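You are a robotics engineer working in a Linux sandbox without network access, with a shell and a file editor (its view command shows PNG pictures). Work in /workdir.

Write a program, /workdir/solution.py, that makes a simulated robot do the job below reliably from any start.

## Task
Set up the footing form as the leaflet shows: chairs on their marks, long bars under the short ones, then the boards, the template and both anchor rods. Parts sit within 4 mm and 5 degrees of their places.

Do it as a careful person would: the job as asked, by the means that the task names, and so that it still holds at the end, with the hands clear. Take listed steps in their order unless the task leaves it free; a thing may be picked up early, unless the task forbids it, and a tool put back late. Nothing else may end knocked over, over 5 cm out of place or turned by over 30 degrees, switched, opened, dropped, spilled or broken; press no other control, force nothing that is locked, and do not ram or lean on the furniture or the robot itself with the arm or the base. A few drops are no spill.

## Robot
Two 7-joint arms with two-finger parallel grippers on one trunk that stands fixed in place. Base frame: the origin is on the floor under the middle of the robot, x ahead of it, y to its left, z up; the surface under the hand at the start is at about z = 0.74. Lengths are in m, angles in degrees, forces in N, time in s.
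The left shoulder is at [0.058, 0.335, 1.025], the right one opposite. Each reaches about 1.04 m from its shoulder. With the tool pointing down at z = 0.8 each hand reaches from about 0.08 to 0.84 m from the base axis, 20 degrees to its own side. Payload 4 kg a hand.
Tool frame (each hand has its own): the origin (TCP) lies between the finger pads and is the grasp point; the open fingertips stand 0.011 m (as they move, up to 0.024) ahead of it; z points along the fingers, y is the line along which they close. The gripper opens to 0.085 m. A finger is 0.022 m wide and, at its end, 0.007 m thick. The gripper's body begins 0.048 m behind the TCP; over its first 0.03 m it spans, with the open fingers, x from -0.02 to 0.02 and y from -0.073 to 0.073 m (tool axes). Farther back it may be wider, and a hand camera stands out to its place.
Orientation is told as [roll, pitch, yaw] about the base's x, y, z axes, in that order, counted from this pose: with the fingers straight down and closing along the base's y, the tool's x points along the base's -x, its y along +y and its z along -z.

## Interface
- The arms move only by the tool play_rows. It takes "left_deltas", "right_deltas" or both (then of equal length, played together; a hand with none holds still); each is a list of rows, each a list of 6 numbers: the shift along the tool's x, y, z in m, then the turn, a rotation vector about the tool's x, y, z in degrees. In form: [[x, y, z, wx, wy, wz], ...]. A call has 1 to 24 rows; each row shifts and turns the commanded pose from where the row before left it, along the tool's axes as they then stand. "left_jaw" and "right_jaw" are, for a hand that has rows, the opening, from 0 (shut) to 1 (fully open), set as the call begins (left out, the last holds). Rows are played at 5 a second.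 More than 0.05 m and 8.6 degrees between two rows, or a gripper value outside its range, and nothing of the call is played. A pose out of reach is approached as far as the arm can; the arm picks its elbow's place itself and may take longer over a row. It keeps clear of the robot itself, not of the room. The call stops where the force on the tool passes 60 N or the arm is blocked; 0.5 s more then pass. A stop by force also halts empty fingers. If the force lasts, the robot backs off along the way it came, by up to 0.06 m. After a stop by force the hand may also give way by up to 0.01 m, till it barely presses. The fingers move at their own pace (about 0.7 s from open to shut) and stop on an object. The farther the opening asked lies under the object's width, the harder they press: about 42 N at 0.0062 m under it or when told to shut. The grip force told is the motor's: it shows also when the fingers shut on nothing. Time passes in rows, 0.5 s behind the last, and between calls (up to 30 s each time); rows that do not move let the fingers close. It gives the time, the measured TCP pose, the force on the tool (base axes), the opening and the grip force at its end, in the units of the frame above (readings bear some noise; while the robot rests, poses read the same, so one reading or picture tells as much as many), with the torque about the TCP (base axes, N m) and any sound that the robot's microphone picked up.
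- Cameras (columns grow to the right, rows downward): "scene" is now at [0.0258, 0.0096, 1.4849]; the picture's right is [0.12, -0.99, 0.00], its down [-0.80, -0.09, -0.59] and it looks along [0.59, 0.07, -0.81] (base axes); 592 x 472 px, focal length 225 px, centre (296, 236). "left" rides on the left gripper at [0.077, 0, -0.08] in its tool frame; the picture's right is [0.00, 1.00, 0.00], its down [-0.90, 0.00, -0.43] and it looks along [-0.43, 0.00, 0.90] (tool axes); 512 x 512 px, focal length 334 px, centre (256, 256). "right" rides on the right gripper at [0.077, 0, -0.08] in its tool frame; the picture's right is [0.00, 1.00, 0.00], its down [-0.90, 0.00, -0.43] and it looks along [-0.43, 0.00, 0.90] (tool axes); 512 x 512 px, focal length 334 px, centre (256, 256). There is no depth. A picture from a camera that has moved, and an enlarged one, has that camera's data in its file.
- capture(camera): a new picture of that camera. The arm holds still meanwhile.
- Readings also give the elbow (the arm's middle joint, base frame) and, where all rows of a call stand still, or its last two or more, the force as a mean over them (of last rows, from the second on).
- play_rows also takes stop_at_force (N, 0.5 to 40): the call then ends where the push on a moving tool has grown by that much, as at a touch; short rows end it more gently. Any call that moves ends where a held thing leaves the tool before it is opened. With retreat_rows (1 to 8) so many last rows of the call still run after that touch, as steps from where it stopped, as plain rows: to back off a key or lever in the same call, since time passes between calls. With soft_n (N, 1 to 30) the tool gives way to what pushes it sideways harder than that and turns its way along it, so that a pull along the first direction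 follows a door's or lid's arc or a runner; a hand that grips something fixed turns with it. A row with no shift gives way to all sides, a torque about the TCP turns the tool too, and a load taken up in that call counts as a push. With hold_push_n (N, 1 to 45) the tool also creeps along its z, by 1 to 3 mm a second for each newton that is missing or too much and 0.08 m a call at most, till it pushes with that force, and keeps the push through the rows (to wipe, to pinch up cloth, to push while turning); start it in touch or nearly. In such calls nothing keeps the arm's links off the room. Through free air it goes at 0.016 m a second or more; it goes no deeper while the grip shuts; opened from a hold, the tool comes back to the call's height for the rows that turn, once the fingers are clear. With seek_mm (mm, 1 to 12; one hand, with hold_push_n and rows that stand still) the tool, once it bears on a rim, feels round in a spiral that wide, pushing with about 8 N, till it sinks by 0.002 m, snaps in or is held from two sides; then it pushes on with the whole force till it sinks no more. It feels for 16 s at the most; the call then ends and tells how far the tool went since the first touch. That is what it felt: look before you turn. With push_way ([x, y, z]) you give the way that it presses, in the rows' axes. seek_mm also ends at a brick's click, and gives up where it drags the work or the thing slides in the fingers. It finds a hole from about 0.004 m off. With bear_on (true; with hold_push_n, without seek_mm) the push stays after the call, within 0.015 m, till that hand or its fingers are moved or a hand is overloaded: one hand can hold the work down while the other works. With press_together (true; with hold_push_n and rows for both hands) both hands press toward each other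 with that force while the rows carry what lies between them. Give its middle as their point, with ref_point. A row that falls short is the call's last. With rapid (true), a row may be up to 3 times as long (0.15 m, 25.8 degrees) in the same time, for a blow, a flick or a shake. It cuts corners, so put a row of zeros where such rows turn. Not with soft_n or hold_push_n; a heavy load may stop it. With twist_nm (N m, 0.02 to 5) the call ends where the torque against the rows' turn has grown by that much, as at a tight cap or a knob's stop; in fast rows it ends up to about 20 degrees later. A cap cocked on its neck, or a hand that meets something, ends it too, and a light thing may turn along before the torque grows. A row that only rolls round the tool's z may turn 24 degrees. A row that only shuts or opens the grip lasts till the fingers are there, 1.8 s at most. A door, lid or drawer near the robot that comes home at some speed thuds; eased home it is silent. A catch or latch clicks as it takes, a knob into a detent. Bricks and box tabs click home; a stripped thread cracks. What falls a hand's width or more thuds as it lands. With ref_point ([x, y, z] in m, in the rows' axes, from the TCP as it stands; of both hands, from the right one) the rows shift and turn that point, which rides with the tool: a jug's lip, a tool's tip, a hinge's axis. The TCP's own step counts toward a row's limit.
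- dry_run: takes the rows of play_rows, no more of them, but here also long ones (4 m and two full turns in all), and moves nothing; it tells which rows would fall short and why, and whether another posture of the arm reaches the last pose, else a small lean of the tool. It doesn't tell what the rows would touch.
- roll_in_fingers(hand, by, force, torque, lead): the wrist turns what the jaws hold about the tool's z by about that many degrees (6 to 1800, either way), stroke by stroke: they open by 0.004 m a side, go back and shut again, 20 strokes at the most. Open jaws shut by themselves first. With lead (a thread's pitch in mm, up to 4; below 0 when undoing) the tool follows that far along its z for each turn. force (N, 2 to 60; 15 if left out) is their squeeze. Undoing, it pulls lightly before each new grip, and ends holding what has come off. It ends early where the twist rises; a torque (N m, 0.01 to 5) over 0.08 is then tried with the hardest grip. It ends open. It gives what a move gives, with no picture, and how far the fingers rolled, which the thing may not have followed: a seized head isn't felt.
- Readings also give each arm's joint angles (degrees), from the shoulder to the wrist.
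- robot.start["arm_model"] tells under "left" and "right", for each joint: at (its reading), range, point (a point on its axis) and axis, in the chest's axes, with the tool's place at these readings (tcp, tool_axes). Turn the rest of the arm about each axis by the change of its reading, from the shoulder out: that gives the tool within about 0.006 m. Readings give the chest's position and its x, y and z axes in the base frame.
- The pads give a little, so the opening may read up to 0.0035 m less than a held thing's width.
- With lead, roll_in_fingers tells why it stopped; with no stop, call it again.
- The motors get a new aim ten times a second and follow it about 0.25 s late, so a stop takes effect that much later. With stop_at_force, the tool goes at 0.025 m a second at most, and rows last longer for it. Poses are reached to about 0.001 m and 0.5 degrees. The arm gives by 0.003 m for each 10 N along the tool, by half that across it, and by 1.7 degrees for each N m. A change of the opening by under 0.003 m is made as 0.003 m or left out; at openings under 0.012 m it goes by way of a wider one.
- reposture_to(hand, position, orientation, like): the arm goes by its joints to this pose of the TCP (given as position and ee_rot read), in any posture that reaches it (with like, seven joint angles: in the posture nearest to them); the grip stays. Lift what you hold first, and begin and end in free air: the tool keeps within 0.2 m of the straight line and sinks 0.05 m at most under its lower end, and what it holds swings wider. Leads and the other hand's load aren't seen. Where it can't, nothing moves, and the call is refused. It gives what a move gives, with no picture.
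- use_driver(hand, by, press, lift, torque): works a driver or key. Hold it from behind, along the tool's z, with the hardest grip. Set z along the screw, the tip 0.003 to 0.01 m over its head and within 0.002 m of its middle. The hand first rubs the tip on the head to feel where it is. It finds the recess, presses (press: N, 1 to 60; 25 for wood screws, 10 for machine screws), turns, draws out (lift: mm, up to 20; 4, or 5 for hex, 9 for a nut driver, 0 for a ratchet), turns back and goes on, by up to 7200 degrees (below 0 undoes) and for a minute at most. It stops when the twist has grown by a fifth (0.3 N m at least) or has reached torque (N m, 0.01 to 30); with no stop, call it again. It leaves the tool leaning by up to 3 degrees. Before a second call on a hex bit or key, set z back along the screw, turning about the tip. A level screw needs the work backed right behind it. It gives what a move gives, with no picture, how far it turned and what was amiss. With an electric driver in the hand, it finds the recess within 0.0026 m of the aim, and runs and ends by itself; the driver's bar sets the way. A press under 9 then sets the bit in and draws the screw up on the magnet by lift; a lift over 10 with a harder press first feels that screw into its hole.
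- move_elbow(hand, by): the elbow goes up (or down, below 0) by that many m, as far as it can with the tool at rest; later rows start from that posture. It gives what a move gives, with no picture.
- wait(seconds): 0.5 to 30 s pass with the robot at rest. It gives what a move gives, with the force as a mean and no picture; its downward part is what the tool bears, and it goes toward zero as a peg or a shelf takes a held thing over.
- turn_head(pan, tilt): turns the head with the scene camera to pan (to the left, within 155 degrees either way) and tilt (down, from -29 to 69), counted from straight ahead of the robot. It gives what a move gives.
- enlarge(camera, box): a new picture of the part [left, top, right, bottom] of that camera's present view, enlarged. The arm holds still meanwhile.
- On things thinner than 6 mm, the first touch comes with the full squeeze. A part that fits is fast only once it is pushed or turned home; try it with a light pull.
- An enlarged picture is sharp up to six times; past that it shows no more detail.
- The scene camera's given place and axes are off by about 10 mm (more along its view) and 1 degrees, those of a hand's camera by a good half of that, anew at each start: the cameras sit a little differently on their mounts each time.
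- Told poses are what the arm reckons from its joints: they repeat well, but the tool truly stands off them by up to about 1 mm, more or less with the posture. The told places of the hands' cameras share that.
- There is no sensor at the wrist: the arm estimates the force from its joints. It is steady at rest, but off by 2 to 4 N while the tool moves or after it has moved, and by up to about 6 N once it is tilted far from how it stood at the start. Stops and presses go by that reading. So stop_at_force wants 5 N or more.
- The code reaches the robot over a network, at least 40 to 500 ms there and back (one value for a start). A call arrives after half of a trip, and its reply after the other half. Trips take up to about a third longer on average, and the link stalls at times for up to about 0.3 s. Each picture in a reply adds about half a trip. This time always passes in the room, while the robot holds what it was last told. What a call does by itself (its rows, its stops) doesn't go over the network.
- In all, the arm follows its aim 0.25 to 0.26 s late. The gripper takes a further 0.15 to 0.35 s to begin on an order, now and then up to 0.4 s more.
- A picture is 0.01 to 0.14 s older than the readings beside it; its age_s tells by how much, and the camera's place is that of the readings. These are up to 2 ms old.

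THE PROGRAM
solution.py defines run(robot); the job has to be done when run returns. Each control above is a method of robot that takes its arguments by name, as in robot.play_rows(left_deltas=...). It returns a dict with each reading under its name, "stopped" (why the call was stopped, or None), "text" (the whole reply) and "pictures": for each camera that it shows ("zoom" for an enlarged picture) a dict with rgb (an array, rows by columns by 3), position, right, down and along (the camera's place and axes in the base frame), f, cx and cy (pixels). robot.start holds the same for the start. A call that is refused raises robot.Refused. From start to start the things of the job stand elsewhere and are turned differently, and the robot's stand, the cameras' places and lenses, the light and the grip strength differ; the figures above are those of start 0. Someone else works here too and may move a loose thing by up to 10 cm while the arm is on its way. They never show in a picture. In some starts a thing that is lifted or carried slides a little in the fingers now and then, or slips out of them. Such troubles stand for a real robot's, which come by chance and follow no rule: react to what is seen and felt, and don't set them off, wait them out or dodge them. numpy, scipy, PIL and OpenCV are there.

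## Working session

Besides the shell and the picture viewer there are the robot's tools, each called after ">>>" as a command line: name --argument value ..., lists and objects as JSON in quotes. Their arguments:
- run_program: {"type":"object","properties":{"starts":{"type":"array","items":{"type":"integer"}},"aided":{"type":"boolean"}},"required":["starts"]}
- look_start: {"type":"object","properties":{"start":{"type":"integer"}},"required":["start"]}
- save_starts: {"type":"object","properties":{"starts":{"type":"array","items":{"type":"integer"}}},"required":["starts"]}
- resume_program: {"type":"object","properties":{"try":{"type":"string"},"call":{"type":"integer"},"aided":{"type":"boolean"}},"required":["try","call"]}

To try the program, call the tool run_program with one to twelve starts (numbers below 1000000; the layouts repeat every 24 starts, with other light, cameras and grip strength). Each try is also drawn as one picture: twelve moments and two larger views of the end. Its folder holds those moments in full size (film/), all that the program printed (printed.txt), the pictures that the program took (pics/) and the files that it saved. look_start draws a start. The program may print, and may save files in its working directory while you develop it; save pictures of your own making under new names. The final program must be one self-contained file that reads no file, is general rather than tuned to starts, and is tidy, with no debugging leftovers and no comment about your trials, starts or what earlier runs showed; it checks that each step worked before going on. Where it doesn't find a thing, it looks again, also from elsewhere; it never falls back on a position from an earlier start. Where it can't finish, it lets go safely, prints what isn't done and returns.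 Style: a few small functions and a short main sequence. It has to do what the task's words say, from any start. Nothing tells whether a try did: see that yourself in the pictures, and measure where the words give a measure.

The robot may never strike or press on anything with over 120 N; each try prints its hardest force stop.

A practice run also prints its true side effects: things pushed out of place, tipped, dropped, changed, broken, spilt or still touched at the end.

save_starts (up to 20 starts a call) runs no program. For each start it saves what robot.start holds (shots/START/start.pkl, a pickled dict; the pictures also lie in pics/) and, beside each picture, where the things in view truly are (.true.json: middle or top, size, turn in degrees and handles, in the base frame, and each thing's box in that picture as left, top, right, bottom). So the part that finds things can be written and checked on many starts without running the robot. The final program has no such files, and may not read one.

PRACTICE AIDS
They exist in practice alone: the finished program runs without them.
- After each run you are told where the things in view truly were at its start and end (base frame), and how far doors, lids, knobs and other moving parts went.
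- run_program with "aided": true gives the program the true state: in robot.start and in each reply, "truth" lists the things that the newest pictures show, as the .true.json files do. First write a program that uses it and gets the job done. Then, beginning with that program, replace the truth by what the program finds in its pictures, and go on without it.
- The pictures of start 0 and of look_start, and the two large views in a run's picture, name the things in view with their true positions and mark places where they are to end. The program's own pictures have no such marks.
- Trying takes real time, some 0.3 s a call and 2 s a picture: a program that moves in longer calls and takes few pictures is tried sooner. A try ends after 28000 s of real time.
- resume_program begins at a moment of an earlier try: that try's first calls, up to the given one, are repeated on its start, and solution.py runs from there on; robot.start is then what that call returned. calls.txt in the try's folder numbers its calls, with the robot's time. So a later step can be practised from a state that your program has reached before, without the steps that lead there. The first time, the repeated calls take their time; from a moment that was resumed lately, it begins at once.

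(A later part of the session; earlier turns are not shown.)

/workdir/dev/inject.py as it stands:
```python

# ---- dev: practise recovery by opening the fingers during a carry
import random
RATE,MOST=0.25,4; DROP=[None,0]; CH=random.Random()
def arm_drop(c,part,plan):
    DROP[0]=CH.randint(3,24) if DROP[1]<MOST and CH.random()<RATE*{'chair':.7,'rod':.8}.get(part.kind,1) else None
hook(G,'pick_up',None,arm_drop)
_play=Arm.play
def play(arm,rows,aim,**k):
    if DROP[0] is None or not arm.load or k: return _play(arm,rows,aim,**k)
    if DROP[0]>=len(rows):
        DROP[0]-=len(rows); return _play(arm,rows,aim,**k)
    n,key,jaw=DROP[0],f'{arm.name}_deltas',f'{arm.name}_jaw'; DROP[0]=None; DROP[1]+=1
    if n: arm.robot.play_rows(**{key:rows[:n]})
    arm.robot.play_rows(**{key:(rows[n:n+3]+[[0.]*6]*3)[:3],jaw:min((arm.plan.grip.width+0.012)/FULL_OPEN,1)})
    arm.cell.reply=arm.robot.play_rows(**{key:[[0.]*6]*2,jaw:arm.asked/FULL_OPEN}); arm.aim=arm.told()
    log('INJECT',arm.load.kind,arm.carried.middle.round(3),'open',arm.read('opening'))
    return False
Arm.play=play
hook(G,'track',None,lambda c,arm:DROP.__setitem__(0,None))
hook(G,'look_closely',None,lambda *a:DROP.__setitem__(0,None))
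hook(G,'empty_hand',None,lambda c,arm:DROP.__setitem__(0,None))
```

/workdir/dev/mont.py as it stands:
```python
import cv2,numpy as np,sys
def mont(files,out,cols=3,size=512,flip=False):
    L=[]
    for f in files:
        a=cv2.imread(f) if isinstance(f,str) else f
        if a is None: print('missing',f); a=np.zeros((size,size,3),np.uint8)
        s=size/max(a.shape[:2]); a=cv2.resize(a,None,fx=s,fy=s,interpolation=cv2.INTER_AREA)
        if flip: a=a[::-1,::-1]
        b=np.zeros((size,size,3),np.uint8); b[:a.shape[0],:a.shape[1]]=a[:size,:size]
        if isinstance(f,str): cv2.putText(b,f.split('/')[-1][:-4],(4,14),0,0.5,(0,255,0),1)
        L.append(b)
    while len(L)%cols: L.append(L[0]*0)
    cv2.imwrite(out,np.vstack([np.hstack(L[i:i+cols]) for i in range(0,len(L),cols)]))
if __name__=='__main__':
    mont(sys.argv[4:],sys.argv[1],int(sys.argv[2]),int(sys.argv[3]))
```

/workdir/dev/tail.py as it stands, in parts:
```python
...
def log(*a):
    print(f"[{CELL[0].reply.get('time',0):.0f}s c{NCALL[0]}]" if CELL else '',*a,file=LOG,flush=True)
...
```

>>> run_program --starts '[120,121,122,123,124,125,126,127,128,129,130,131]' --aided true

```text
start 120: the program ran to its end; ended at 1826 s after 1262 calls; force stops 0; side effects: none; picture: runs/023_start120/film.png
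truly, at the start (base frame, m): casting board middle [0.63, 0.11, 0.753], turned -92.0 degrees; bar chair middle [0.474, -0.285, 0.77], turned -23.0 degrees; bar chair middle [0.594, -0.378, 0.77], turned -84.0 degrees; bar chair middle [0.646, -0.458, 0.77], turned 108.0 degrees; bar chair middle [0.852, -0.188, 0.77], turned 54.0 degrees; long rebar middle [0.585, -0.132, 0.759], turned 0.0 degrees; long rebar middle [0.585, -0.216, 0.759], turned 0.0 degrees; short rebar middle [0.585, -0.174, 0.759], turned 0.0 degrees; short rebar middle [0.718, -0.359, 0.746], turned 105.0 degrees; short form board middle [0.654, 0.333, 0.792], turned -1.0 degrees; short form board middle [0.64, 0.384, 0.792], turned -1.0 degrees; long form board middle [0.645, 0.429, 0.784], turned 3.0 degrees; long form board middle [0.627, 0.475, 0.784], turned 0.0 degrees; anchor template middle [0.651, 0.589, 0.749], turned 156.0 degrees; anchor rod middle [0.83, 0.051, 0.753], turned 9.0 degrees; anchor rod middle [0.801, -0.406, 0.753], turned -20.0 degrees
truly, at the end (base frame, m): casting board middle [0.63, 0.11, 0.753], turned -92.0 degrees; bar chair middle [0.683, 0.183, 0.782], turned -2.0 degrees; bar chair middle [0.677, 0.033, 0.782], turned -92.0 degrees; bar chair middle [0.582, 0.188, 0.782], turned 178.0 degrees; bar chair middle [0.577, 0.037, 0.782], turned -2.0 degrees; long rebar middle [0.58, 0.112, 0.788], turned 88.0 degrees; long rebar middle [0.68, 0.108, 0.788], turned 88.0 degrees; short rebar middle [0.634, 0.185, 0.801], turned -2.0 degrees; short rebar middle [0.627, 0.034, 0.801], turned 178.0 degrees; short form board middle [0.634, 0.246, 0.804], turned -2.0 degrees; short form board middle [0.626, -0.027, 0.804], turned -2.0 degrees; long form board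 middle [0.741, 0.106, 0.796], turned -92.0 degrees; long form board middle [0.519, 0.113, 0.796], turned -92.0 degrees; anchor template middle [0.629, 0.11, 0.85], turned 88.0 degrees; anchor rod middle [0.628, 0.075, 0.837], turned 73.0 degrees; anchor rod middle [0.63, 0.145, 0.837], turned 65.0 degrees
The form is set up.
15 [(1.4, 'short bar')]
filled 15 setbacks 7 real 1774s cpu 175s mem 341

start 121: the program ran to its end; ended at 1391 s after 767 calls; force stops 0; side effects: none; picture: runs/023_start121/film.png
truly, at the start (base frame, m): casting board middle [0.645, 0.051, 0.753], turned -86.0 degrees; bar chair middle [0.651, -0.382, 0.77], turned -42.0 degrees; bar chair middle [0.463, -0.323, 0.77], turned 54.0 degrees; bar chair middle [0.717, -0.486, 0.77], turned -93.0 degrees; bar chair middle [0.848, -0.256, 0.77], turned 97.0 degrees; long rebar middle [0.585, -0.186, 0.759], turned 1.0 degrees; long rebar middle [0.586, -0.27, 0.759], turned 1.0 degrees; short rebar middle [0.586, -0.228, 0.759], turned 1.0 degrees; short rebar middle [0.515, -0.398, 0.746], turned -10.0 degrees; short form board middle [0.655, 0.284, 0.792], turned 4.0 degrees; short form board middle [0.64, 0.33, 0.792], turned 0.0 degrees; long form board middle [0.679, 0.375, 0.784], turned -2.0 degrees; long form board middle [0.636, 0.439, 0.784], turned 1.0 degrees; anchor template middle [0.814, 0.557, 0.749], turned 162.0 degrees; anchor rod middle [0.838, -0.365, 0.753], turned 118.0 degrees; anchor rod middle [0.582, -0.454, 0.753], turned 151.0 degrees
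truly, at the end (base frame, m): casting board middle [0.645, 0.051, 0.753], turned -86.0 degrees; bar chair middle [0.6, -0.027, 0.782], turned 4.0 degrees; bar chair middle [0.689, 0.129, 0.782], turned 94.0 degrees; bar chair middle [0.698, -0.02, 0.782], turned -86.0 degrees; bar chair middle [0.59, 0.123, 0.782], turned 94.0 degrees; long rebar middle [0.595, 0.048, 0.788], turned 94.0 degrees; short rebar middle [0.65, -0.024, 0.801], turned 4.0 degrees; short rebar middle [0.641, 0.127, 0.801], turned 4.0 degrees; short form board middle [0.634, 0.186, 0.804], turned 4.0 degrees; short form board middle [0.653, -0.086, 0.804], turned 4.0 degrees; long form board middle [0.754, 0.057, 0.797], turned -86.0 degrees; long form board middle [0.533, 0.043, 0.797], turned -86.0 degrees; anchor template middle [0.644, 0.051, 0.85], turned 94.0 degrees; anchor rod middle [0.647, 0.016, 0.837], turned 45.0 degrees; anchor rod middle [0.641, 0.087, 0.837], turned 52.0 degrees
The form is set up.
15 [(2.9, 'short board')]
filled 15 setbacks 2 real 1327s cpu 95s mem 344

start 122: the program ran to its end; ended at 1692 s after 905 calls; force stops 0; side effects: none; picture: runs/023_start122/film.png
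truly, at the start (base frame, m): casting board middle [0.66, -0.032, 0.753], turned 2.0 degrees; bar chair middle [0.65, -0.476, 0.77], turned 173.0 degrees; bar chair middle [0.596, -0.59, 0.77], turned -134.0 degrees; bar chair middle [0.581, -0.517, 0.77], turned 90.0 degrees; bar chair middle [0.854, -0.469, 0.77], turned 103.0 degrees; long rebar middle [0.574, -0.269, 0.759], turned -10.0 degrees; long rebar middle [0.559, -0.351, 0.759], turned -10.0 degrees; short rebar middle [0.566, -0.31, 0.759], turned -10.0 degrees; short rebar middle [0.551, -0.393, 0.759], turned -10.0 degrees; short form board middle [0.699, 0.164, 0.792], turned 0.0 degrees; short form board middle [0.681, 0.23, 0.792], turned -1.0 degrees; long form board middle [0.694, 0.282, 0.784], turned 1.0 degrees; long form board middle [0.64, 0.324, 0.784], turned 0.0 degrees; anchor template middle [0.695, 0.429, 0.749], turned 21.0 degrees; anchor rod middle [0.882, -0.391, 0.753], turned 157.0 degrees; anchor rod middle [0.815, -0.552, 0.753], turned 66.0 degrees
truly, at the end (base frame, m): casting board middle [0.66, -0.032, 0.753], turned 2.0 degrees; bar chair middle [0.737, -0.079, 0.782], turned -178.0 degrees; bar chair middle [0.733, 0.022, 0.782], turned -88.0 degrees; bar chair middle [0.587, -0.085, 0.782], turned 92.0 degrees; bar chair middle [0.584, 0.016, 0.782], turned 92.0 degrees; long rebar middle [0.659, 0.019, 0.788], turned 2.0 degrees; long rebar middle [0.663, -0.082, 0.788], turned 2.0 degrees; short rebar middle [0.735, -0.028, 0.801], turned 92.0 degrees; short rebar middle [0.585, -0.035, 0.801], turned 92.0 degrees; short form board middle [0.796, -0.027, 0.804], turned -88.0 degrees; short form board middle [0.523, -0.038, 0.804], turned -88.0 degrees;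 long form board middle [0.655, 0.078, 0.797], turned 2.0 degrees; long form board middle [0.664, -0.143, 0.796], turned 2.0 degrees; anchor template middle [0.66, -0.031, 0.85], turned 2.0 degrees; anchor rod middle [0.625, -0.032, 0.837], turned -13.0 degrees; anchor rod middle [0.695, -0.029, 0.837], turned 45.0 degrees
The form is set up.
15 [(1.9, 'rod')]
filled 15 setbacks 4 real 1556s cpu 120s mem 347

start 123: the program ran to its end; ended at 2057 s after 1168 calls; force stops 0; side effects: form chair3 on the floor; picture: runs/023_start123/film.png
truly, at the start (base frame, m): casting board middle [0.641, -0.043, 0.753], turned -87.0 degrees; bar chair middle [0.824, -0.541, 0.77], turned -112.0 degrees; bar chair middle [0.859, -0.339, 0.77], turned 24.0 degrees; bar chair middle [0.478, -0.508, 0.77], turned -110.0 degrees; bar chair middle [0.664, -0.508, 0.77], turned -27.0 degrees; long rebar middle [0.609, -0.279, 0.759], turned -1.0 degrees; long rebar middle [0.445, -0.236, 0.746], turned -90.0 degrees; short rebar middle [0.608, -0.321, 0.759], turned -1.0 degrees; short rebar middle [0.922, -0.523, 0.746], turned -115.0 degrees; short form board middle [0.682, 0.184, 0.792], turned 2.0 degrees; short form board middle [0.743, 0.231, 0.792], turned -3.0 degrees; long form board middle [0.753, 0.284, 0.784], turned 0.0 degrees; long form board middle [0.627, 0.324, 0.784], turned -1.0 degrees; anchor template middle [0.691, 0.495, 0.749], turned 7.0 degrees; anchor rod middle [0.549, -0.522, 0.753], turned -117.0 degrees; anchor rod middle [0.679, -0.432, 0.753], turned 139.0 degrees
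truly, at the end (base frame, m): casting board middle [0.641, -0.043, 0.753], turned -87.0 degrees; bar chair middle [0.694, -0.116, 0.782], turned -86.0 degrees; bar chair middle [0.596, -0.121, 0.782], turned 3.0 degrees; bar chair middle [0.301, -0.311, 0.017], turned 15.0 degrees; bar chair middle [0.687, 0.034, 0.782], turned 3.0 degrees; long rebar middle [0.609, -0.279, 0.759], turned -1.0 degrees; long rebar middle [0.445, -0.236, 0.746], turned -90.0 degrees; short rebar middle [0.608, -0.321, 0.759], turned -1.0 degrees; short rebar middle [0.922, -0.523, 0.746], turned -115.0 degrees; short form board middle [0.682, 0.184, 0.792], turned 2.0 degrees; short form board middle [0.743, 0.231, 0.792], turned -3.0 degrees; long form board middle [0.753, 0.284, 0.784], turned 0.0 degrees; long form board middle [0.627, 0.324, 0.784], turned -1.0 degrees; anchor template middle [0.691, 0.495, 0.749], turned 7.0 degrees; anchor rod middle [0.66, -0.581, 0.753], turned -114.0 degrees; anchor rod middle [0.679, -0.432, 0.753], turned 139.0 degrees
Not in place: 2 x long board, 2 x short board, 1 x template, 1 x chair, 2 x long bar, 2 x short bar, 2 x rod
3 [(1.2, 'chair')]
filled 3 setbacks 20 real 1779s cpu 217s mem 336

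start 124: the program ran to its end; ended at 2176 s after 1437 calls; force stops 0; side effects: none; picture: runs/023_start124/film.png
truly, at the start (base frame, m): casting board middle [0.611, 0.017, 0.753], turned -90.0 degrees; bar chair middle [0.584, -0.433, 0.77], turned -85.0 degrees; bar chair middle [0.461, -0.39, 0.77], turned 134.0 degrees; bar chair middle [0.505, -0.466, 0.77], turned 128.0 degrees; bar chair middle [0.748, -0.506, 0.77], turned 44.0 degrees; long rebar middle [0.606, -0.224, 0.759], turned -4.0 degrees; long rebar middle [0.6, -0.308, 0.759], turned -4.0 degrees; short rebar middle [0.603, -0.266, 0.759], turned -4.0 degrees; short rebar middle [0.596, -0.35, 0.759], turned -4.0 degrees; short form board middle [0.654, 0.237, 0.792], turned 2.0 degrees; short form board middle [0.64, 0.28, 0.792], turned 0.0 degrees; long form board middle [0.762, 0.328, 0.784], turned 2.0 degrees; long form board middle [0.631, 0.376, 0.784], turned 0.0 degrees; anchor template middle [0.672, 0.481, 0.749], turned 16.0 degrees; anchor rod middle [0.866, -0.349, 0.753], turned -66.0 degrees; anchor rod middle [0.836, -0.433, 0.753], turned 4.0 degrees
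truly, at the end (base frame, m): casting board middle [0.611, 0.017, 0.753], turned -90.0 degrees; bar chair middle [0.661, -0.057, 0.782], turned -90.0 degrees; bar chair middle [0.56, 0.092, 0.782], turned -180.0 degrees; bar chair middle [0.562, -0.06, 0.782], turned -179.0 degrees; bar chair middle [0.661, 0.092, 0.782], turned -90.0 degrees; long rebar middle [0.562, 0.016, 0.788], turned 91.0 degrees; long rebar middle [0.661, 0.017, 0.788], turned 90.0 degrees; short rebar middle [0.613, -0.059, 0.801], turned 1.0 degrees; short rebar middle [0.612, 0.093, 0.801], turned 0.0 degrees; short form board middle [0.611, 0.153, 0.804], turned 0.0 degrees; short form board middle [0.611, -0.12, 0.804], turned 0.0 degrees; long form board middle [0.5, 0.016, 0.796], turned -90.0 degrees; long form board middle [0.722, 0.016, 0.796], turned -90.0 degrees; anchor template middle [0.61, 0.016, 0.85], turned -90.0 degrees; anchor rod middle [0.611, -0.019, 0.837], turned -166.0 degrees; anchor rod middle [0.609, 0.051, 0.837], turned 28.0 degrees
The form is set up.
15 [(2.4, 'long board')]
filled 15 setbacks 9 real 2034s cpu 220s mem 376

start 125: the program ran to its end; ended at 2355 s after 1465 calls; force stops 0; side effects: none; picture: runs/023_start125/film.png
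truly, at the start (base frame, m): casting board middle [0.615, -0.005, 0.753], turned -88.0 degrees; bar chair middle [0.502, -0.502, 0.77], turned -148.0 degrees; bar chair middle [0.749, -0.53, 0.77], turned -137.0 degrees; bar chair middle [0.632, -0.514, 0.77], turned -46.0 degrees; bar chair middle [0.758, -0.43, 0.77], turned -84.0 degrees; long rebar middle [0.553, -0.251, 0.759], turned 2.0 degrees; long rebar middle [0.556, -0.335, 0.759], turned 2.0 degrees; short rebar middle [0.555, -0.293, 0.759], turned 2.0 degrees; short rebar middle [0.558, -0.377, 0.759], turned 2.0 degrees; short form board middle [0.59, 0.236, 0.792], turned 1.0 degrees; short form board middle [0.64, 0.28, 0.792], turned 0.0 degrees; long form board middle [0.669, 0.329, 0.784], turned 5.0 degrees; long form board middle [0.754, 0.412, 0.784], turned 6.0 degrees; anchor template middle [0.681, 0.56, 0.749], turned 170.0 degrees; anchor rod middle [0.675, -0.425, 0.753], turned -156.0 degrees; anchor rod middle [0.563, -0.449, 0.753], turned 135.0 degrees
truly, at the end (base frame, m): casting board middle [0.615, -0.005, 0.753], turned -88.0 degrees; bar chair middle [0.562, 0.069, 0.782], turned -88.0 degrees; bar chair middle [0.568, -0.081, 0.782], turned -88.0 degrees; bar chair middle [0.662, 0.072, 0.782], turned 2.0 degrees; bar chair middle [0.668, -0.077, 0.782], turned -89.0 degrees; long rebar middle [0.665, -0.003, 0.788], turned -88.0 degrees; long rebar middle [0.565, -0.007, 0.788], turned 92.0 degrees; short rebar middle [0.618, -0.079, 0.801], turned 2.0 degrees; short rebar middle [0.613, 0.071, 0.801], turned 2.0 degrees; short form board middle [0.61, 0.131, 0.804], turned 2.0 degrees; short form board middle [0.62, -0.142, 0.804], turned 2.0 degrees; long form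 board middle [0.725, -0.002, 0.796], turned -88.0 degrees; long form board middle [0.504, -0.01, 0.796], turned -88.0 degrees; anchor template middle [0.614, -0.005, 0.85], turned 92.0 degrees; anchor rod middle [0.615, -0.04, 0.837], turned 36.0 degrees; anchor rod middle [0.612, 0.03, 0.837], turned 38.0 degrees
The form is set up.
15 [(1.8, 'long board')]
filled 15 setbacks 11 real 2192s cpu 316s mem 373

start 126: the program ran to its end; ended at 4331 s after 2039 calls; force stops 0; side effects: none; picture: runs/023_start126/film.png
truly, at the start (base frame, m): casting board middle [0.624, 0.113, 0.753], turned -88.0 degrees; bar chair middle [0.55, -0.386, 0.77], turned 159.0 degrees; bar chair middle [0.465, -0.252, 0.77], turned -169.0 degrees; bar chair middle [0.927, -0.235, 0.77], turned -91.0 degrees; bar chair middle [0.65, -0.356, 0.77], turned 48.0 degrees; long rebar middle [0.607, -0.152, 0.759], turned -9.0 degrees; long rebar middle [0.709, -0.446, 0.746], turned -163.0 degrees; short rebar middle [0.601, -0.193, 0.759], turned -9.0 degrees; short rebar middle [0.588, -0.276, 0.759], turned -9.0 degrees; short form board middle [0.64, 0.33, 0.792], turned 0.0 degrees; short form board middle [0.606, 0.377, 0.792], turned 1.0 degrees; long form board middle [0.627, 0.437, 0.784], turned -1.0 degrees; long form board middle [0.64, 0.48, 0.784], turned 0.0 degrees; anchor template middle [0.781, 0.607, 0.749], turned 32.0 degrees; anchor rod middle [0.819, -0.212, 0.753], turned -179.0 degrees; anchor rod middle [0.705, -0.274, 0.753], turned 165.0 degrees
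truly, at the end (base frame, m): casting board middle [0.624, 0.113, 0.753], turned -88.0 degrees; bar chair middle [0.576, 0.034, 0.782], turned -178.0 degrees; bar chair middle [0.676, 0.036, 0.782], turned -88.0 degrees; bar chair middle [0.572, 0.182, 0.782], turned -88.0 degrees; bar chair middle [0.67, 0.185, 0.782], turned -88.0 degrees; long rebar middle [0.574, 0.104, 0.788], turned 92.0 degrees; long rebar middle [0.673, 0.108, 0.788], turned -88.0 degrees; short rebar middle [0.781, -0.423, 0.746], turned -22.0 degrees; short rebar middle [0.623, 0.184, 0.801], turned 2.0 degrees; short form board middle [0.619, 0.22, 0.798], turned 2.0 degrees; short form board middle [0.629, -0.024, 0.804], turned 2.0 degrees; long form board middle [0.78, 0.461, 0.749], turned 22.0 degrees; long form board middle [0.619, 0.659, 0.784], turned 23.0 degrees; anchor template middle [0.781, 0.607, 0.749], turned 32.0 degrees; anchor rod middle [0.625, -0.418, 0.753], turned -157.0 degrees; anchor rod middle [0.705, -0.274, 0.753], turned 165.0 degrees
Not in place: 2 x long board, 1 x short board, 1 x template, 2 x chair, 2 x long bar, 2 x short bar, 2 x rod
9 [(30.2, 'short board')]
filled 3 setbacks 20 real 4087s cpu 991s mem 437

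start 127: the program ran to its end; ended at 1576 s after 1152 calls; force stops 0; side effects: none; picture: runs/023_start127/film.png
truly, at the start (base frame, m): casting board middle [0.64, 0.1, 0.753], turned -90.0 degrees; bar chair middle [0.692, -0.132, 0.77], turned 83.0 degrees; bar chair middle [0.752, -0.409, 0.77], turned -110.0 degrees; bar chair middle [0.764, -0.331, 0.77], turned -94.0 degrees; bar chair middle [0.869, -0.259, 0.77], turned -98.0 degrees; long rebar middle [0.443, -0.184, 0.746], turned -87.0 degrees; long rebar middle [0.579, -0.223, 0.759], turned 3.0 degrees; short rebar middle [0.576, -0.181, 0.759], turned 3.0 degrees; short rebar middle [0.581, -0.265, 0.759], turned 3.0 degrees; short form board middle [0.644, 0.324, 0.792], turned -5.0 degrees; short form board middle [0.715, 0.39, 0.792], turned 1.0 degrees; long form board middle [0.666, 0.433, 0.784], turned -1.0 degrees; long form board middle [0.635, 0.486, 0.784], turned -3.0 degrees; anchor template middle [0.666, 0.574, 0.749], turned -11.0 degrees; anchor rod middle [0.663, -0.395, 0.753], turned 35.0 degrees; anchor rod middle [0.598, -0.416, 0.753], turned 112.0 degrees
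truly, at the end (base frame, m): casting board middle [0.64, 0.1, 0.753], turned -90.0 degrees; bar chair middle [0.69, 0.175, 0.782], turned 90.0 degrees; bar chair middle [0.589, 0.025, 0.782], turned 0.0 degrees; bar chair middle [0.59, 0.175, 0.782], turned -90.0 degrees; bar chair middle [0.69, 0.025, 0.782], turned -90.0 degrees; long rebar middle [0.59, 0.099, 0.788], turned -90.0 degrees; long rebar middle [0.69, 0.1, 0.788], turned -90.0 degrees; short rebar middle [0.64, 0.025, 0.801], turned 0.0 degrees; short rebar middle [0.641, 0.174, 0.801], turned 0.0 degrees; short form board middle [0.639, -0.037, 0.804], turned 1.0 degrees; short form board middle [0.639, 0.236, 0.804], turned 1.0 degrees; long form board middle [0.75, 0.101, 0.796], turned -90.0 degrees; long form board middle [0.528, 0.098, 0.796], turned -90.0 degrees; anchor template middle [0.639, 0.099, 0.85], turned -90.0 degrees; anchor rod middle [0.64, 0.064, 0.837], turned 129.0 degrees; anchor rod middle [0.639, 0.134, 0.837], turned 178.0 degrees
The form is set up.
15 [(1.8, 'short board')]
filled 15 setbacks 5 real 1519s cpu 137s mem 344

start 128: the program ran to its end; ended at 1254 s after 759 calls; force stops 0; side effects: none; picture: runs/023_start128/film.png
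truly, at the start (base frame, m): casting board middle [0.676, 0.106, 0.753], turned -86.0 degrees; bar chair middle [0.511, -0.377, 0.77], turned -18.0 degrees; bar chair middle [0.711, -0.304, 0.77], turned -164.0 degrees; bar chair middle [0.688, -0.412, 0.77], turned -3.0 degrees; bar chair middle [0.869, -0.19, 0.77], turned -88.0 degrees; long rebar middle [0.596, -0.137, 0.759], turned -5.0 degrees; long rebar middle [0.588, -0.221, 0.759], turned -5.0 degrees; short rebar middle [0.592, -0.179, 0.759], turned -5.0 degrees; short rebar middle [0.584, -0.263, 0.759], turned -5.0 degrees; short form board middle [0.616, 0.341, 0.792], turned -1.0 degrees; short form board middle [0.64, 0.38, 0.792], turned 0.0 degrees; long form board middle [0.664, 0.431, 0.784], turned -4.0 degrees; long form board middle [0.64, 0.48, 0.784], turned 0.0 degrees; anchor template middle [0.694, 0.573, 0.749], turned -175.0 degrees; anchor rod middle [0.828, -0.279, 0.753], turned 117.0 degrees; anchor rod middle [0.603, -0.414, 0.753], turned 56.0 degrees
truly, at the end (base frame, m): casting board middle [0.676, 0.106, 0.753], turned -86.0 degrees; bar chair middle [0.631, 0.028, 0.782], turned 3.0 degrees; bar chair middle [0.731, 0.035, 0.782], turned -177.0 degrees; bar chair middle [0.722, 0.184, 0.782], turned 3.0 degrees; bar chair middle [0.623, 0.178, 0.782], turned -86.0 degrees; long rebar middle [0.628, 0.102, 0.788], turned -87.0 degrees; long rebar middle [0.727, 0.108, 0.788], turned -87.0 degrees; short rebar middle [0.681, 0.031, 0.801], turned 4.0 degrees; short rebar middle [0.67, 0.18, 0.801], turned 4.0 degrees; short form board middle [0.685, -0.03, 0.804], turned 4.0 degrees; short form board middle [0.667, 0.242, 0.804], turned 4.0 degrees; long form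 board middle [0.565, 0.098, 0.797], turned -86.0 degrees; long form board middle [0.786, 0.114, 0.796], turned -86.0 degrees; anchor template middle [0.676, 0.106, 0.85], turned 94.0 degrees; anchor rod middle [0.679, 0.07, 0.837], turned 21.0 degrees; anchor rod middle [0.673, 0.141, 0.837], turned 43.0 degrees
The form is set up.
15 [(2.0, 'long bar')]
filled 15 setbacks 3 real 1264s cpu 109s mem 339

start 129: the program ran to its end; ended at 4265 s after 2001 calls; force stops 0; side effects: none; picture: runs/023_start129/film.png
truly, at the start (base frame, m): casting board middle [0.612, -0.084, 0.753], turned -89.0 degrees; bar chair middle [0.751, -0.52, 0.77], turned -59.0 degrees; bar chair middle [0.587, -0.534, 0.77], turned -81.0 degrees; bar chair middle [0.655, -0.629, 0.77], turned -56.0 degrees; bar chair middle [0.673, -0.556, 0.77], turned 119.0 degrees; long rebar middle [0.562, -0.327, 0.759], turned 8.0 degrees; long rebar middle [0.574, -0.41, 0.759], turned 8.0 degrees; short rebar middle [0.568, -0.369, 0.759], turned 8.0 degrees; short rebar middle [0.579, -0.452, 0.759], turned 8.0 degrees; short form board middle [0.637, 0.139, 0.792], turned -2.0 degrees; short form board middle [0.64, 0.18, 0.792], turned 0.0 degrees; long form board middle [0.701, 0.222, 0.784], turned -3.0 degrees; long form board middle [0.652, 0.305, 0.784], turned -3.0 degrees; anchor template middle [0.716, 0.449, 0.749], turned 19.0 degrees; anchor rod middle [0.833, -0.178, 0.753], turned 15.0 degrees; anchor rod middle [0.508, -0.599, 0.753], turned 18.0 degrees
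truly, at the end (base frame, m): casting board middle [0.612, -0.084, 0.753], turned -89.0 degrees; bar chair middle [0.562, -0.012, 0.782], turned -3.0 degrees; bar chair middle [0.658, -0.023, 0.782], turned -93.0 degrees; bar chair middle [0.661, -0.168, 0.782], turned -1.0 degrees; bar chair middle [0.564, -0.162, 0.782], turned 180.0 degrees; long rebar middle [0.563, -0.087, 0.788], turned 91.0 degrees; long rebar middle [0.659, -0.106, 0.788], turned 91.0 degrees; short rebar middle [0.612, -0.165, 0.801], turned -4.0 degrees; short rebar middle [0.611, -0.018, 0.801], turned -6.0 degrees; short form board middle [0.613, -0.22, 0.804], turned 0.0 degrees; short form board middle [0.602, 0.018, 0.802], turned -10.0 degrees; long form board middle [0.78, -0.62, 0.784], turned 22.0 degrees; long form board middle [0.588, 0.276, 0.749], turned -27.0 degrees; anchor template middle [0.716, 0.449, 0.749], turned 19.0 degrees; anchor rod middle [0.74, -0.54, 0.753], turned -91.0 degrees; anchor rod middle [0.584, -0.583, 0.753], turned -45.0 degrees
Not in place: 2 x long board, 1 x short board, 1 x template, 2 x chair, 1 x long bar, 2 x short bar, 2 x rod
10 [(35.3, 'short board')]
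filled 4 setbacks 20 real 4315s cpu 1145s mem 480

start 130: the program ran to its end; ended at 2764 s after 1552 calls; force stops 0; side effects: none; picture: runs/023_start130/film.png
truly, at the start (base frame, m): casting board middle [0.682, -0.003, 0.753], turned -89.0 degrees; bar chair middle [0.707, -0.57, 0.77], turned 159.0 degrees; bar chair middle [0.602, -0.455, 0.77], turned -118.0 degrees; bar chair middle [0.699, -0.472, 0.77], turned -115.0 degrees; bar chair middle [0.772, -0.492, 0.77], turned -54.0 degrees; long rebar middle [0.603, -0.253, 0.759], turned -1.0 degrees; long rebar middle [0.601, -0.337, 0.759], turned -1.0 degrees; short rebar middle [0.602, -0.295, 0.759], turned -1.0 degrees; short rebar middle [0.865, -0.45, 0.746], turned 57.0 degrees; short form board middle [0.699, 0.237, 0.792], turned -2.0 degrees; short form board middle [0.69, 0.28, 0.792], turned 0.0 degrees; long form board middle [0.708, 0.324, 0.784], turned 0.0 degrees; long form board middle [0.692, 0.376, 0.784], turned 2.0 degrees; anchor template middle [0.704, 0.457, 0.749], turned 5.0 degrees; anchor rod middle [0.768, -0.407, 0.753], turned 64.0 degrees; anchor rod middle [0.88, -0.131, 0.753], turned -7.0 degrees
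truly, at the end (base frame, m): casting board middle [0.682, -0.003, 0.753], turned -89.0 degrees; bar chair middle [0.732, -0.078, 0.782], turned -179.0 degrees; bar chair middle [0.602, -0.455, 0.77], turned -118.0 degrees; bar chair middle [0.704, 0.411, 0.77], turned 99.0 degrees; bar chair middle [0.698, -0.462, 0.77], turned -58.0 degrees; long rebar middle [0.603, -0.253, 0.759], turned -1.0 degrees; long rebar middle [0.601, -0.337, 0.759], turned -1.0 degrees; short rebar middle [0.602, -0.295, 0.759], turned -1.0 degrees; short rebar middle [0.865, -0.45, 0.746], turned 57.0 degrees; short form board middle [0.699, 0.237, 0.792], turned -2.0 degrees; short form board middle [0.69, 0.28, 0.792], turned 0.0 degrees; long form board middle [0.708, 0.324, 0.784], turned 0.0 degrees; long form board middle [0.692, 0.376, 0.784], turned 2.0 degrees; anchor template middle [0.704, 0.457, 0.749], turned 5.0 degrees; anchor rod middle [0.768, -0.407, 0.753], turned 64.0 degrees; anchor rod middle [0.88, -0.131, 0.753], turned -7.0 degrees
Not in place: 2 x long board, 2 x short board, 1 x template, 3 x chair, 2 x long bar, 2 x short bar, 2 x rod
1 [(1.3, 'chair')]
filled 1 setbacks 20 real 2415s cpu 337s mem 334

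start 131: the program ran to its end; ended at 889 s after 573 calls; force stops 0; side effects: none; picture: runs/023_start131/film.png
truly, at the start (base frame, m): casting board middle [0.642, 0.109, 0.753], turned -93.0 degrees; bar chair middle [0.515, -0.359, 0.77], turned -87.0 degrees; bar chair middle [0.68, -0.415, 0.77], turned -178.0 degrees; bar chair middle [0.639, -0.349, 0.77], turned -36.0 degrees; bar chair middle [0.854, -0.305, 0.77], turned 173.0 degrees; long rebar middle [0.574, -0.128, 0.759], turned 4.0 degrees; long rebar middle [0.461, -0.324, 0.746], turned -85.0 degrees; short rebar middle [0.577, -0.169, 0.759], turned 4.0 degrees; short rebar middle [0.583, -0.253, 0.759], turned 4.0 degrees; short form board middle [0.62, 0.334, 0.792], turned 1.0 degrees; short form board middle [0.636, 0.381, 0.792], turned 2.0 degrees; long form board middle [0.655, 0.434, 0.784], turned -3.0 degrees; long form board middle [0.64, 0.48, 0.784], turned 0.0 degrees; anchor template middle [0.674, 0.553, 0.749], turned 7.0 degrees; anchor rod middle [0.547, -0.417, 0.753], turned 171.0 degrees; anchor rod middle [0.741, -0.363, 0.753], turned 10.0 degrees
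truly, at the end (base frame, m): casting board middle [0.642, 0.109, 0.753], turned -93.0 degrees; bar chair middle [0.588, 0.037, 0.782], turned -93.0 degrees; bar chair middle [0.688, 0.033, 0.782], turned 177.0 degrees; bar chair middle [0.695, 0.181, 0.782], turned -3.0 degrees; bar chair middle [0.596, 0.186, 0.782], turned -93.0 degrees; long rebar middle [0.592, 0.113, 0.788], turned 87.0 degrees; long rebar middle [0.692, 0.108, 0.788], turned -93.0 degrees; short rebar middle [0.646, 0.183, 0.801], turned -3.0 degrees; short rebar middle [0.639, 0.036, 0.801], turned -3.0 degrees; short form board middle [0.637, -0.028, 0.804], turned -3.0 degrees; short form board middle [0.649, 0.245, 0.805], turned -3.0 degrees; long form board middle [0.753, 0.104, 0.796], turned -93.0 degrees; long form board middle [0.532, 0.114, 0.797], turned -93.0 degrees; anchor template middle [0.643, 0.11, 0.85], turned -93.0 degrees; anchor rod middle [0.644, 0.145, 0.837], turned 18.0 degrees; anchor rod middle [0.641, 0.075, 0.837], turned 59.0 degrees
The form is set up.
15 [(2.0, 'short bar')]
filled 15 setbacks 0 real 904s cpu 66s mem 221
```

```bash
cd /workdir; cat > dev/ev.sh <<'E'
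#!/bin/bash
# ev.sh run starts... : the troubles of each try
r=$1; shift
for s in "$@"; do echo "== $s"; grep -E "INJECT|SETBACK|left the tool|stock|ASIDE|PUT AWAY|EXC|Error" /workdir/runs/${r}_start$s/log.txt | sed -E "s/ \['.*\] #/ #/; s/play failed (left|right) stopped in (row [0-9]+).*/SLIP \1 \2/; s/^\[[0-9]+s /[/; s/SETBACK in [a-z_]+ /! /; s/  +/ /g" | grep -v "did not get there\|did not come up" | cut -c1-${W:-200} | head -${N:-40}; done
E
chmod +x dev/ev.sh; N=26 dev/ev.sh 023 120 124 125 123 130
```

```text
== 120
[c78] stock 15 4 placed 0 []
[c145] ! the chair is not where it should be #10
[c207] stock 15 4 placed 2 [] | NEW chair [ 0.6 -0.2 -0. ] dy-0.2 s0.94/458 at [ 0.654 -0.371 0.77 ] up [ 0. -0. 1.]
[c343] INJECT short bar [0.623 0.105 0.881] open 0.0055
[c402] stock 15 4 placed 5 [] | NEW short bar [ 0.2 0.5 -1.2] dy-0.5 s0.84/353 at [0.614 0.152 0.8 ] up [0. 0.01 1. ]
[c402] ASIDE short bar
[c424] ASIDE long bar
[c446] ASIDE long bar
[c512] INJECT long bar [0.7 0.659 0.776] open 0.004
[c573] stock 15 4 placed 3 [] | NEW long bar [ 1.1 -0.3 0.3] dy-0.3 s1.00/288 at [0.702 0.661 0.746] up [0. 0. 1.]
[c649] INJECT long bar [ 0.569 -0.019 0.9 ] open 0.004
[c710] stock 15 4 placed 5 [] | NEW long bar [ 0.1 -0.1 0.3] dy0.1 s0.98/453 at [ 0.569 -0.118 0.746] up [-0. -0. 1.]
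[c717] ! there is no way to move the long bar #59
[c765] stock 15 4 placed 5 []
[c772] ! there is no way to move the long bar #62
[c818] stock 15 4 placed 5 []
[c818] ASIDE long bar
[c858] INJECT long bar [ 0.54 -0.459 0.9 ] open 0.004
[c921] stock 15 4 placed 5 [] | NEW long bar [ 0.2 -0.1 0.3] dy0.2 s0.97/463 at [ 0.541 -0.46 0.746] up [-0. 0. 1.]
[c1005] ASIDE rod
== 124
[c78] stock 14 4 placed 0 ['chair']
[c78] ! not all parts are to be seen #1
[c134] stock 15 4 placed 0 [] | NEW chair [ 0.3 1.5 -0. ] dy0.8 s0.89/455 at [ 0.505 -0.465 0.77 ] up [-0. 0. 1.]
[c183] INJECT chair [0.66 0.093 0.813] open 0.0233
[c242] stock 15 4 placed 1 [] | NEW chair [-0.1 0. -1.4] dy-4.6 s0.78/789 at [0.704 0.077 0.768] up [-0.08 0.99 -0.12]
[c242] ASIDE chair
[c266] ASIDE chair
[c287] INJECT chair [0.5 0.582 0.818] open 0.0233
[c345] stock 15 4 placed 1 [] | NEW chair [-0.6 0.7 -9. ] dy-1.8 s0.72/887 at [0.546 0.512 0.748] up [-0.03 0.99 0.12]
[c345] ASIDE chair
[c373] ! the chair is not where it should be #18
[c420] stock 15 4 placed 1 []
[c439] INJECT chair [0.595 0.337 0.911] open 0.0233
[c497] stock 15 4 placed 1 [] | NEW chair [-1.6 0.6 -1.4] dy17.9 s0.92/718 at [0.543 0.421 0.77 ] up [-0.06 -0.95 -0.3 ]
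[c497] ASIDE chair
[c519] ASIDE chair
[c688] INJECT long bar [ 0.566 -0.016 0.88 ] open 0.0044
[c747] stock 15 4 placed 4 [] | NEW long bar [ 0.6 -3.7 -23.6] dy2.1 s0.65/399 at [ 0.576 -0.028 0.758] up [-0. 0. 1.]
[c747] ASIDE long bar
[c747] ASIDE chair
[c760] ! the fingers met something on the way to the chair #52
[c819] stock 14 4 placed 4 ['chair']
[c819] ! no chair is to be seen #53
[c883] stock 15 4 placed 4 [] | NEW long bar [-1.5 -0.6 -1.5] dy0.4 s0.91/464 at [ 0.575 -0.021 0.781] up [0.22 0.01 0.98] | NEW chair [ 0.4 -0.1 -4.7] dy2.4 s0.71/238 at [ 0.564 -0.059 0.777] up [-0.
[c883] ASIDE long bar
[c904] ASIDE long bar
== 125
[c80] stock 15 4 placed 0 []
[c128] INJECT chair [0.662 0.072 0.912] open 0.023
[c185] stock 15 4 placed 1 [] | NEW chair [-0. 0.2 -0. ] dy-0.1 s0.90/334 at [0.653 0.016 0.782] up [0. 0. 1.]
[c296] INJECT long bar [ 0.584 -0.246 0.88 ] open 0.0038
[c353] stock 15 4 placed 4 [] | NEW long bar [ 15.9 -3.6 -21.7] dy0.1 s0.92/287 at [ 0.606 -0.282 0.746] up [-0. -0. 1.]
[c367] ! the fingers met something on the way to the long bar #25
[c427] stock 15 4 placed 4 [] | NEW long bar [2.7 0.4 7.5] dy0.9 s0.82/464 at [ 0.593 -0.278 0.775] up [ 0. -0. 1.]
[c444] ! the fingers did not close on the long bar #28
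[c489] stock 15 4 placed 4 []
[c509] ! the long bar does not show in the fingers #31
[c509] PUT AWAY long bar
[c564] stock 15 4 placed 4 []
[c581] INJECT long bar [ 0.664 -0.003 0.879] open 0.0045
[c652] stock 15 4 placed 3 [] | NEW chair [-0.1 -0.4 -0. ] dy-0.2 s0.82/324 at [0.664 0.087 0.782] up [-0. 0. 1.] | NEW long bar [ 0.6 -1.7 -6.9] dy0.1 s0.73/424 at [ 0.671 -0.034 0.775] up [-0.18 -0.
[c652] ASIDE long bar
[c670] INJECT long bar [ 0.676 -0.257 0.906] open 0.0038
[c739] stock 15 4 placed 3 [] | NEW long bar [ 3.2 -0.4 6.5] dy0.4 s0.90/458 at [ 0.593 -0.282 0.775] up [-0. -0.01 1. ] | NEW long bar [-111.2 382.7 -12.7] dy-52.9 s0.63/407 at [0.562 0.169 0.758] up
[c739] ASIDE long bar
[c743] ! the long bar is not where it should be #39
[c803] stock 15 4 placed 3 [] | NEW long bar [ 0.3 0.4 -1.2] dy-0.1 s0.92/464 at [ 0.673 -0.214 0.77 ] up [0.12 0. 0.99]
[c803] ASIDE long bar
[c899] ! the long bar is not where it should be #52
[c949] stock 15 4 placed 5 []
[c1039] ASIDE rod
[c1062] ASIDE rod
[c1265] SLIP right row 1
== 123
[c77] stock 15 4 placed 0 []
[c85] ! the chair is not where it should be #2
[c139] stock 15 4 placed 0 [] | NEW chair [ 0.6 0.5 -0. ] dy-0.5 s0.97/474 at [ 0.677 -0.583 0.77 ] up [-0. 0. 1.]
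[c234] ASIDE chair
[c234] ASIDE rod
[c275] SLIP right row 4
[c325] stock 14 4 placed 3 ['chair']
[c325] ! no chair is to be seen #23
[c368] stock 14 4 placed 3 ['chair']
[c368] ! no chair is to be seen #24
[c422] stock 14 4 placed 3 ['chair']
[c422] ! no chair is to be seen #25
[c466] stock 14 4 placed 3 ['chair']
[c466] ! no chair is to be seen #26
[c521] stock 14 4 placed 3 ['chair'] | NEW long bar [-0.4 0.2 0. ] dy-0.3 s0.92/463 at [ 0.609 -0.279 0.759] up [-0. -0. 1.]
[c521] ! no chair is to be seen #27
[c566] stock 14 4 placed 3 ['chair']
[c566] ! no chair is to be seen #28
[c611] stock 14 4 placed 3 ['chair']
[c611] ! no chair is to be seen #29
[c668] stock 14 4 placed 3 ['chair']
[c668] ! no chair is to be seen #30
[c712] stock 14 4 placed 3 ['chair']
[c712] ! no chair is to be seen #31
[c759] stock 14 4 placed 3 ['chair']
[c759] ! the chair does not come to sit #32
== 130
[c74] stock 15 4 placed 0 []
[c124] INJECT chair [0.731 0.071 0.912] open 0.0232
[c178] stock 15 4 placed 1 [] | NEW chair [ 0.5 -2. -1.3] dy-4.5 s0.86/626 at [0.91 0.103 0.756] up [ 0.07 -0.99 -0.12]
[c178] ASIDE chair
[c199] ! the template is not where it should be #10
[c199] PUT AWAY chair
[c202] ! the template is not where it should be #11
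[c260] stock 15 4 placed 1 []
[c260] ASIDE chair
[c264] ! the chair is not where it should be #13
[c312] stock 15 4 placed 1 []
[c312] ASIDE chair
[c333] ! the template is not where it should be #16
[c333] PUT AWAY chair
[c335] ! the template is not where it should be #17
[c403] stock 15 4 placed 1 [] | NEW long board [-4.3 -1.1 -0. ] dy-1.0 s0.66/1091 at [0.688 0.375 0.784] up [ 0.02 -0.02 1. ]
[c403] ASIDE chair
[c424] ! the template is not where it should be #21
[c424] PUT AWAY chair
[c425] ! the template is not where it should be #22
[c483] stock 15 4 placed 1 []
[c483] ASIDE chair
[c503] ! the template is not where it should be #26
[c503] PUT AWAY chair
[c504] ! the template is not where it should be #27
[c559] stock 15 4 placed 1 []
```

```bash
cd /workdir && W=330 N=34 dev/ev.sh 023 126 129
```

```text
== 126
[c81] stock 15 4 placed 0 []
[c131] INJECT chair [0.672 0.189 0.811] open 0.0232
[c194] stock 15 4 placed 1 [] | NEW chair [ 0.4 -0.5 -1.4] dy-0.6 s0.82/663 at [0.794 0.221 0.761] up [-0.94 -0.01 -0.34]
[c194] ASIDE chair
[c198] ! the chair is not where it should be #8
[c246] stock 15 4 placed 1 []
[c246] ASIDE chair
[c268] ASIDE chair
[c407] INJECT long bar [ 0.681 -0.027 0.899] open 0.0043
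[c467] stock 15 4 placed 4 [] | NEW long bar [ 0.3 -0.2 -0.5] dy-0.9 s0.86/428 at [ 0.68 -0.065 0.771] up [-0. 0. 1.]
[c555] INJECT short bar [ 0.601 -0.195 0.881] open 0.0035
[c615] stock 15 4 placed 6 [] | NEW short bar [-0.5 -0. 0. ] dy-0.9 s0.99/368 at [ 0.604 -0.198 0.759] up [-0. -0. 1.]
[c675] ASIDE rod
[c786] INJECT long board [0.69 0.246 0.93 ] open 0.0105
[c861] stock 15 4 placed 8 [] | NEW long board [ 0.7 0.5 -1.6] dy2.7 s0.90/1324 at [0.763 0.288 0.795] up [-0. -0.24 -0.97] | NEW short bar [-44.9 -54.1 -42.7] dy-89.8 s0.71/215 at [0.578 0.131 0.758] up [-0. -0. 1.]
[c861] ASIDE long board
[c861] ASIDE short board
[c865] ! the chair is not where it should be #71
[c939] stock 13 4 placed 6 ['chair']
[c939] ! no chair is to be seen #72
[c1027] stock 14 4 placed 5 ['chair'] | NEW short board [-0.6 0.4 -1.1] dy-0.2 s0.92/1348 at [0.618 0.22 0.798] up [0. 0.6 0.8] | NEW short bar [ 1.2 2.6 -4.2] dy0.7 s0.63/364 at [0.624 0.188 0.797] up [ 0.01 -0. 1. ] | NEW chair [ 2.1 1. -4.4] dy-0.5 s0.87/223 at [0.672 0.186 0.778] up [-0.02 -0.01 1. ]
[c1027] ASIDE long bar
[c1027] ASIDE short bar
[c1048] ASIDE long bar
[c1048] ASIDE short board
[c1048] ASIDE long board
[c1048] ASIDE long board
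[c1073] ASIDE long bar
[c1073] ASIDE short board
[c1073] ASIDE long board
[c1096] ASIDE long bar
[c1096] ASIDE short board
[c1096] ASIDE short bar
[c1096] ! there is no way to move the short bar #82
== 129
[c79] stock 15 4 placed 0 []
[c311] ASIDE rod
[c335] ASIDE rod
[c495] ! the short board seems to have been pushed from its place #60
[c495] PUT AWAY long board
[c549] stock 15 4 placed 10 []
[c549] ASIDE long board
[c567] INJECT long board [0.745 0.182 0.977] open 0.0104
[c639] stock 14 4 placed 10 ['long board'] | NEW long board [ 0.2 0.6 -0.6] dy0.0 s0.95/1300 at [0.725 0.202 0.767] up [ 0.01 -1. 0.01]
[c639] ASIDE long board
[c666] ! the long board is not where it should be #68
[c731] stock 14 4 placed 9 ['long board'] | NEW long board [-0.3 0.4 -0.5] dy-0.0 s0.91/1422 at [0.667 0.259 0.748] up [-0. 1. 0.02]
[c731] ASIDE long board
[c747] SLIP left row 3
[c815] stock 14 4 placed 10 ['long board'] | NEW long board [-0.3 1.5 0.1] dy-0.0 s0.96/1253 at [0.869 0.22 0.749] up [-0. 1. 0.01]
[c815] ASIDE long board
[c839] ASIDE long board
[c853] ! the fingers met something on the way to the long board #77
[c905] stock 14 4 placed 10 ['long board']
[c905] ASIDE long board
[c946] SLIP left row 11
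[c1066] stock 13 4 placed 5 ['short board', 'chair'] | NEW long board [-0.1 0.2 -1.1] dy-20.5 s0.92/1352 at [ 0.72 -0.093 0.805] up [ 0.26 -0.92 -0.31] | NEW long board [214.6 80.2 -34.9] dy-71.4 s0.75/600 at [ 0.935 -0.013 0.771] up [ 0.01 -0.68 -0.74] | NEW short bar [ 48.3 25.9 -11.8] dy-84.7 s0.76/173 at [ 0.66 -0.139 0.789]
[c1066] ! no chair is to be seen #84
[c1168] stock 12 4 placed 4 ['chair', 'short bar'] | NEW short board [ 3.8 239.6 -50.9] dy-16.1 s0.74/1292 at [0.606 0.258 0.751] up [-0. -1. 0.01] | NEW short bar [ 0.5 0.4 -0.6] dy0.8 s0.87/362 at [ 0.613 -0.165 0.8 ] up [0. 0. 1.]
[c1168] ! no chair is to be seen #85
[c1257] stock 14 4 placed 4 ['chair'] | NEW short bar [ 48.8 -1.5 -42.7] dy-84.7 s0.63/211 at [ 0.661 -0.166 0.758] up [ 0. -0. 1.] | NEW long bar [ -7. 9.7 -29.7] dy64.7 s0.61/189 at [ 0.652 -0.096 0.758] up [-0. -0. 1.] | NEW chair [ 0.1 0.8 -2.4] dy0.7 s0.78/229 at [ 0.661 -0.167 0.78 ] up [ 0.01 -0.02 1. ]
[c1257] ASIDE long board
[c1278] ASIDE long board
[c1278] ! there is no way to move the long board [] #89
[c1348] stock 13 4 placed 4 ['chair', 'short bar'] | NEW long bar [ 3.3 -50. -21.1] dy0.3 s0.62/333 at [ 0.662 -0.156 0.767] up [0.01 0. 1. ]
[c1348] ASIDE long board
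[c1348] ! there is no way to move the long board #89
[c1427] stock 14 4 placed 4 ['chair'] | NEW long bar [ 1.1 -24.8 1.2] dy0.4 s0.83/363 at [ 0.66 -0.131 0.789] up [0. 0.01 1. ] | NEW short bar [-47.7 -68.3 -42.7] dy-82.0 s0.79/129 at [ 0.563 -0.086 0.758] up [ 0. -0. 1.]
[c1427] ASIDE long board
```

```bash
cd /workdir && grep -B8 -A2 "left the tool" runs/023_start123/log.txt | cut -c1-220; grep -E "c(17[89]|18.|19.|20.)\]" runs/023_start130/log.txt | cut -c1-250; ls runs/023_start130/o01[01]*; python3 dev/mont.py /tmp/m.jpg 2 600 runs/023_start130/o010* runs/023_start130/o011*
```

```text
[432s c253]   look rod [ 2.2 -0.4  0.1] dy-10.6 s0.96/42  #19
[435s c254]   let go at [ 0.6399 -0.5718  0.7557] F [-1.1 -0.1 -0.9]
[440s c257] not filled chair
[440s c257] FILL chair [0.587 0.03  0.752]
[445s c262]   look chair [ 0.2  0.4 -0. ] dy-1.0 s0.94/161 57/54 #20
[445s c263]  plan chair [ 0.478 -0.508  0.74 ] r 0.2 g[ 0. 44.] [c0.0 lean0 tw2 L0.459 o45] [c0.0 lean0 tw-32 L0.647 o45]
[449s c266]   look chair [0.4 0.2 0. ] dy-1.0 s0.90/168 0/7 #21
[449s c267]  plan chair [ 0.478 -0.508  0.74 ] r 0.2 g[ 0. 44.] [c0.0 lean0 tw2 L0.459 o45] [c0.0 lean0 tw-32 L0.647 o45]
[464s c275]    play failed right stopped in row 4 (right hand): the held thing left the tool; the commanded pose is now the [0.3993 0.2923] [ 30.   32.4  52.5  98.3 -28.5  63.5  17.5] [-0.4 -0.2  0.1]
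[464s c275]    SOUND ['heard: thud, thud']
[464s c275] SETBACK in insert the right arm did not get there ['bar rest [ 0.615 -0.348  0.751] y84 s0.00', 'chair [0.4 0.2 0. ] dy-1.0 s0.90/168'] #22
[316s c178] stock 15 4 placed 1 [] | NEW chair [ 0.5 -2.  -1.3] dy-4.5 s0.86/626 at [0.91  0.103 0.756] up [ 0.07 -0.99 -0.12]
[316s c178] FILL chair [0.731 0.071 0.752]
[316s c178] ASIDE chair
[329s c182]   look chair [-4.7  0.4 -1.4] dy-4.7 s0.66/279 0/0 #8
[329s c183]  plan chair [0.923 0.082 0.759] l 15.5 g[ 0. 50.] [c5.9 lean42 tw-46 L0.690 o35] [c0.7 lean55 tw93 L0.659 o45]
[333s c186]   look chair [-8.2  0.6 -1.4] dy-4.2 s0.56/244 0/0 #9
[333s c187]  plan chair [0.92  0.083 0.759] l 17.1 g[ 0. 50.] [c7.5 lean42 tw-46 L0.685 o35] [c0.7 lean55 tw93 L0.659 o45]
[357s c199] SETBACK in recheck the template is not where it should be ['template [ 4.1 12.4  0.1] dy-6.3 s0.18/161', 'template [ 4.1 12.4  0.1] dy-6.3 s0.18/161'] #10
[357s c199] Looking again: the template is not where it should be
[357s c199] PUT AWAY chair
[360s c202] SETBACK in recheck the template is not where it should be ['template [ 6.3 10.9  0.1] dy-7.2 s0.21/164', 'template [ 6.3 10.9  0.1] dy-7.2 s0.21/164'] #11
[370s c207]   look short board [-0.9 -4.3  0.6] dy-0.2 s0.00/0  #12
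[373s c208]   let go at [0.9187 0.0818 0.7592] F [ 0.5 -0.5  3.8]
runs/023_start130/o010_setback.jpg
runs/023_start130/o011_setback.jpg
```

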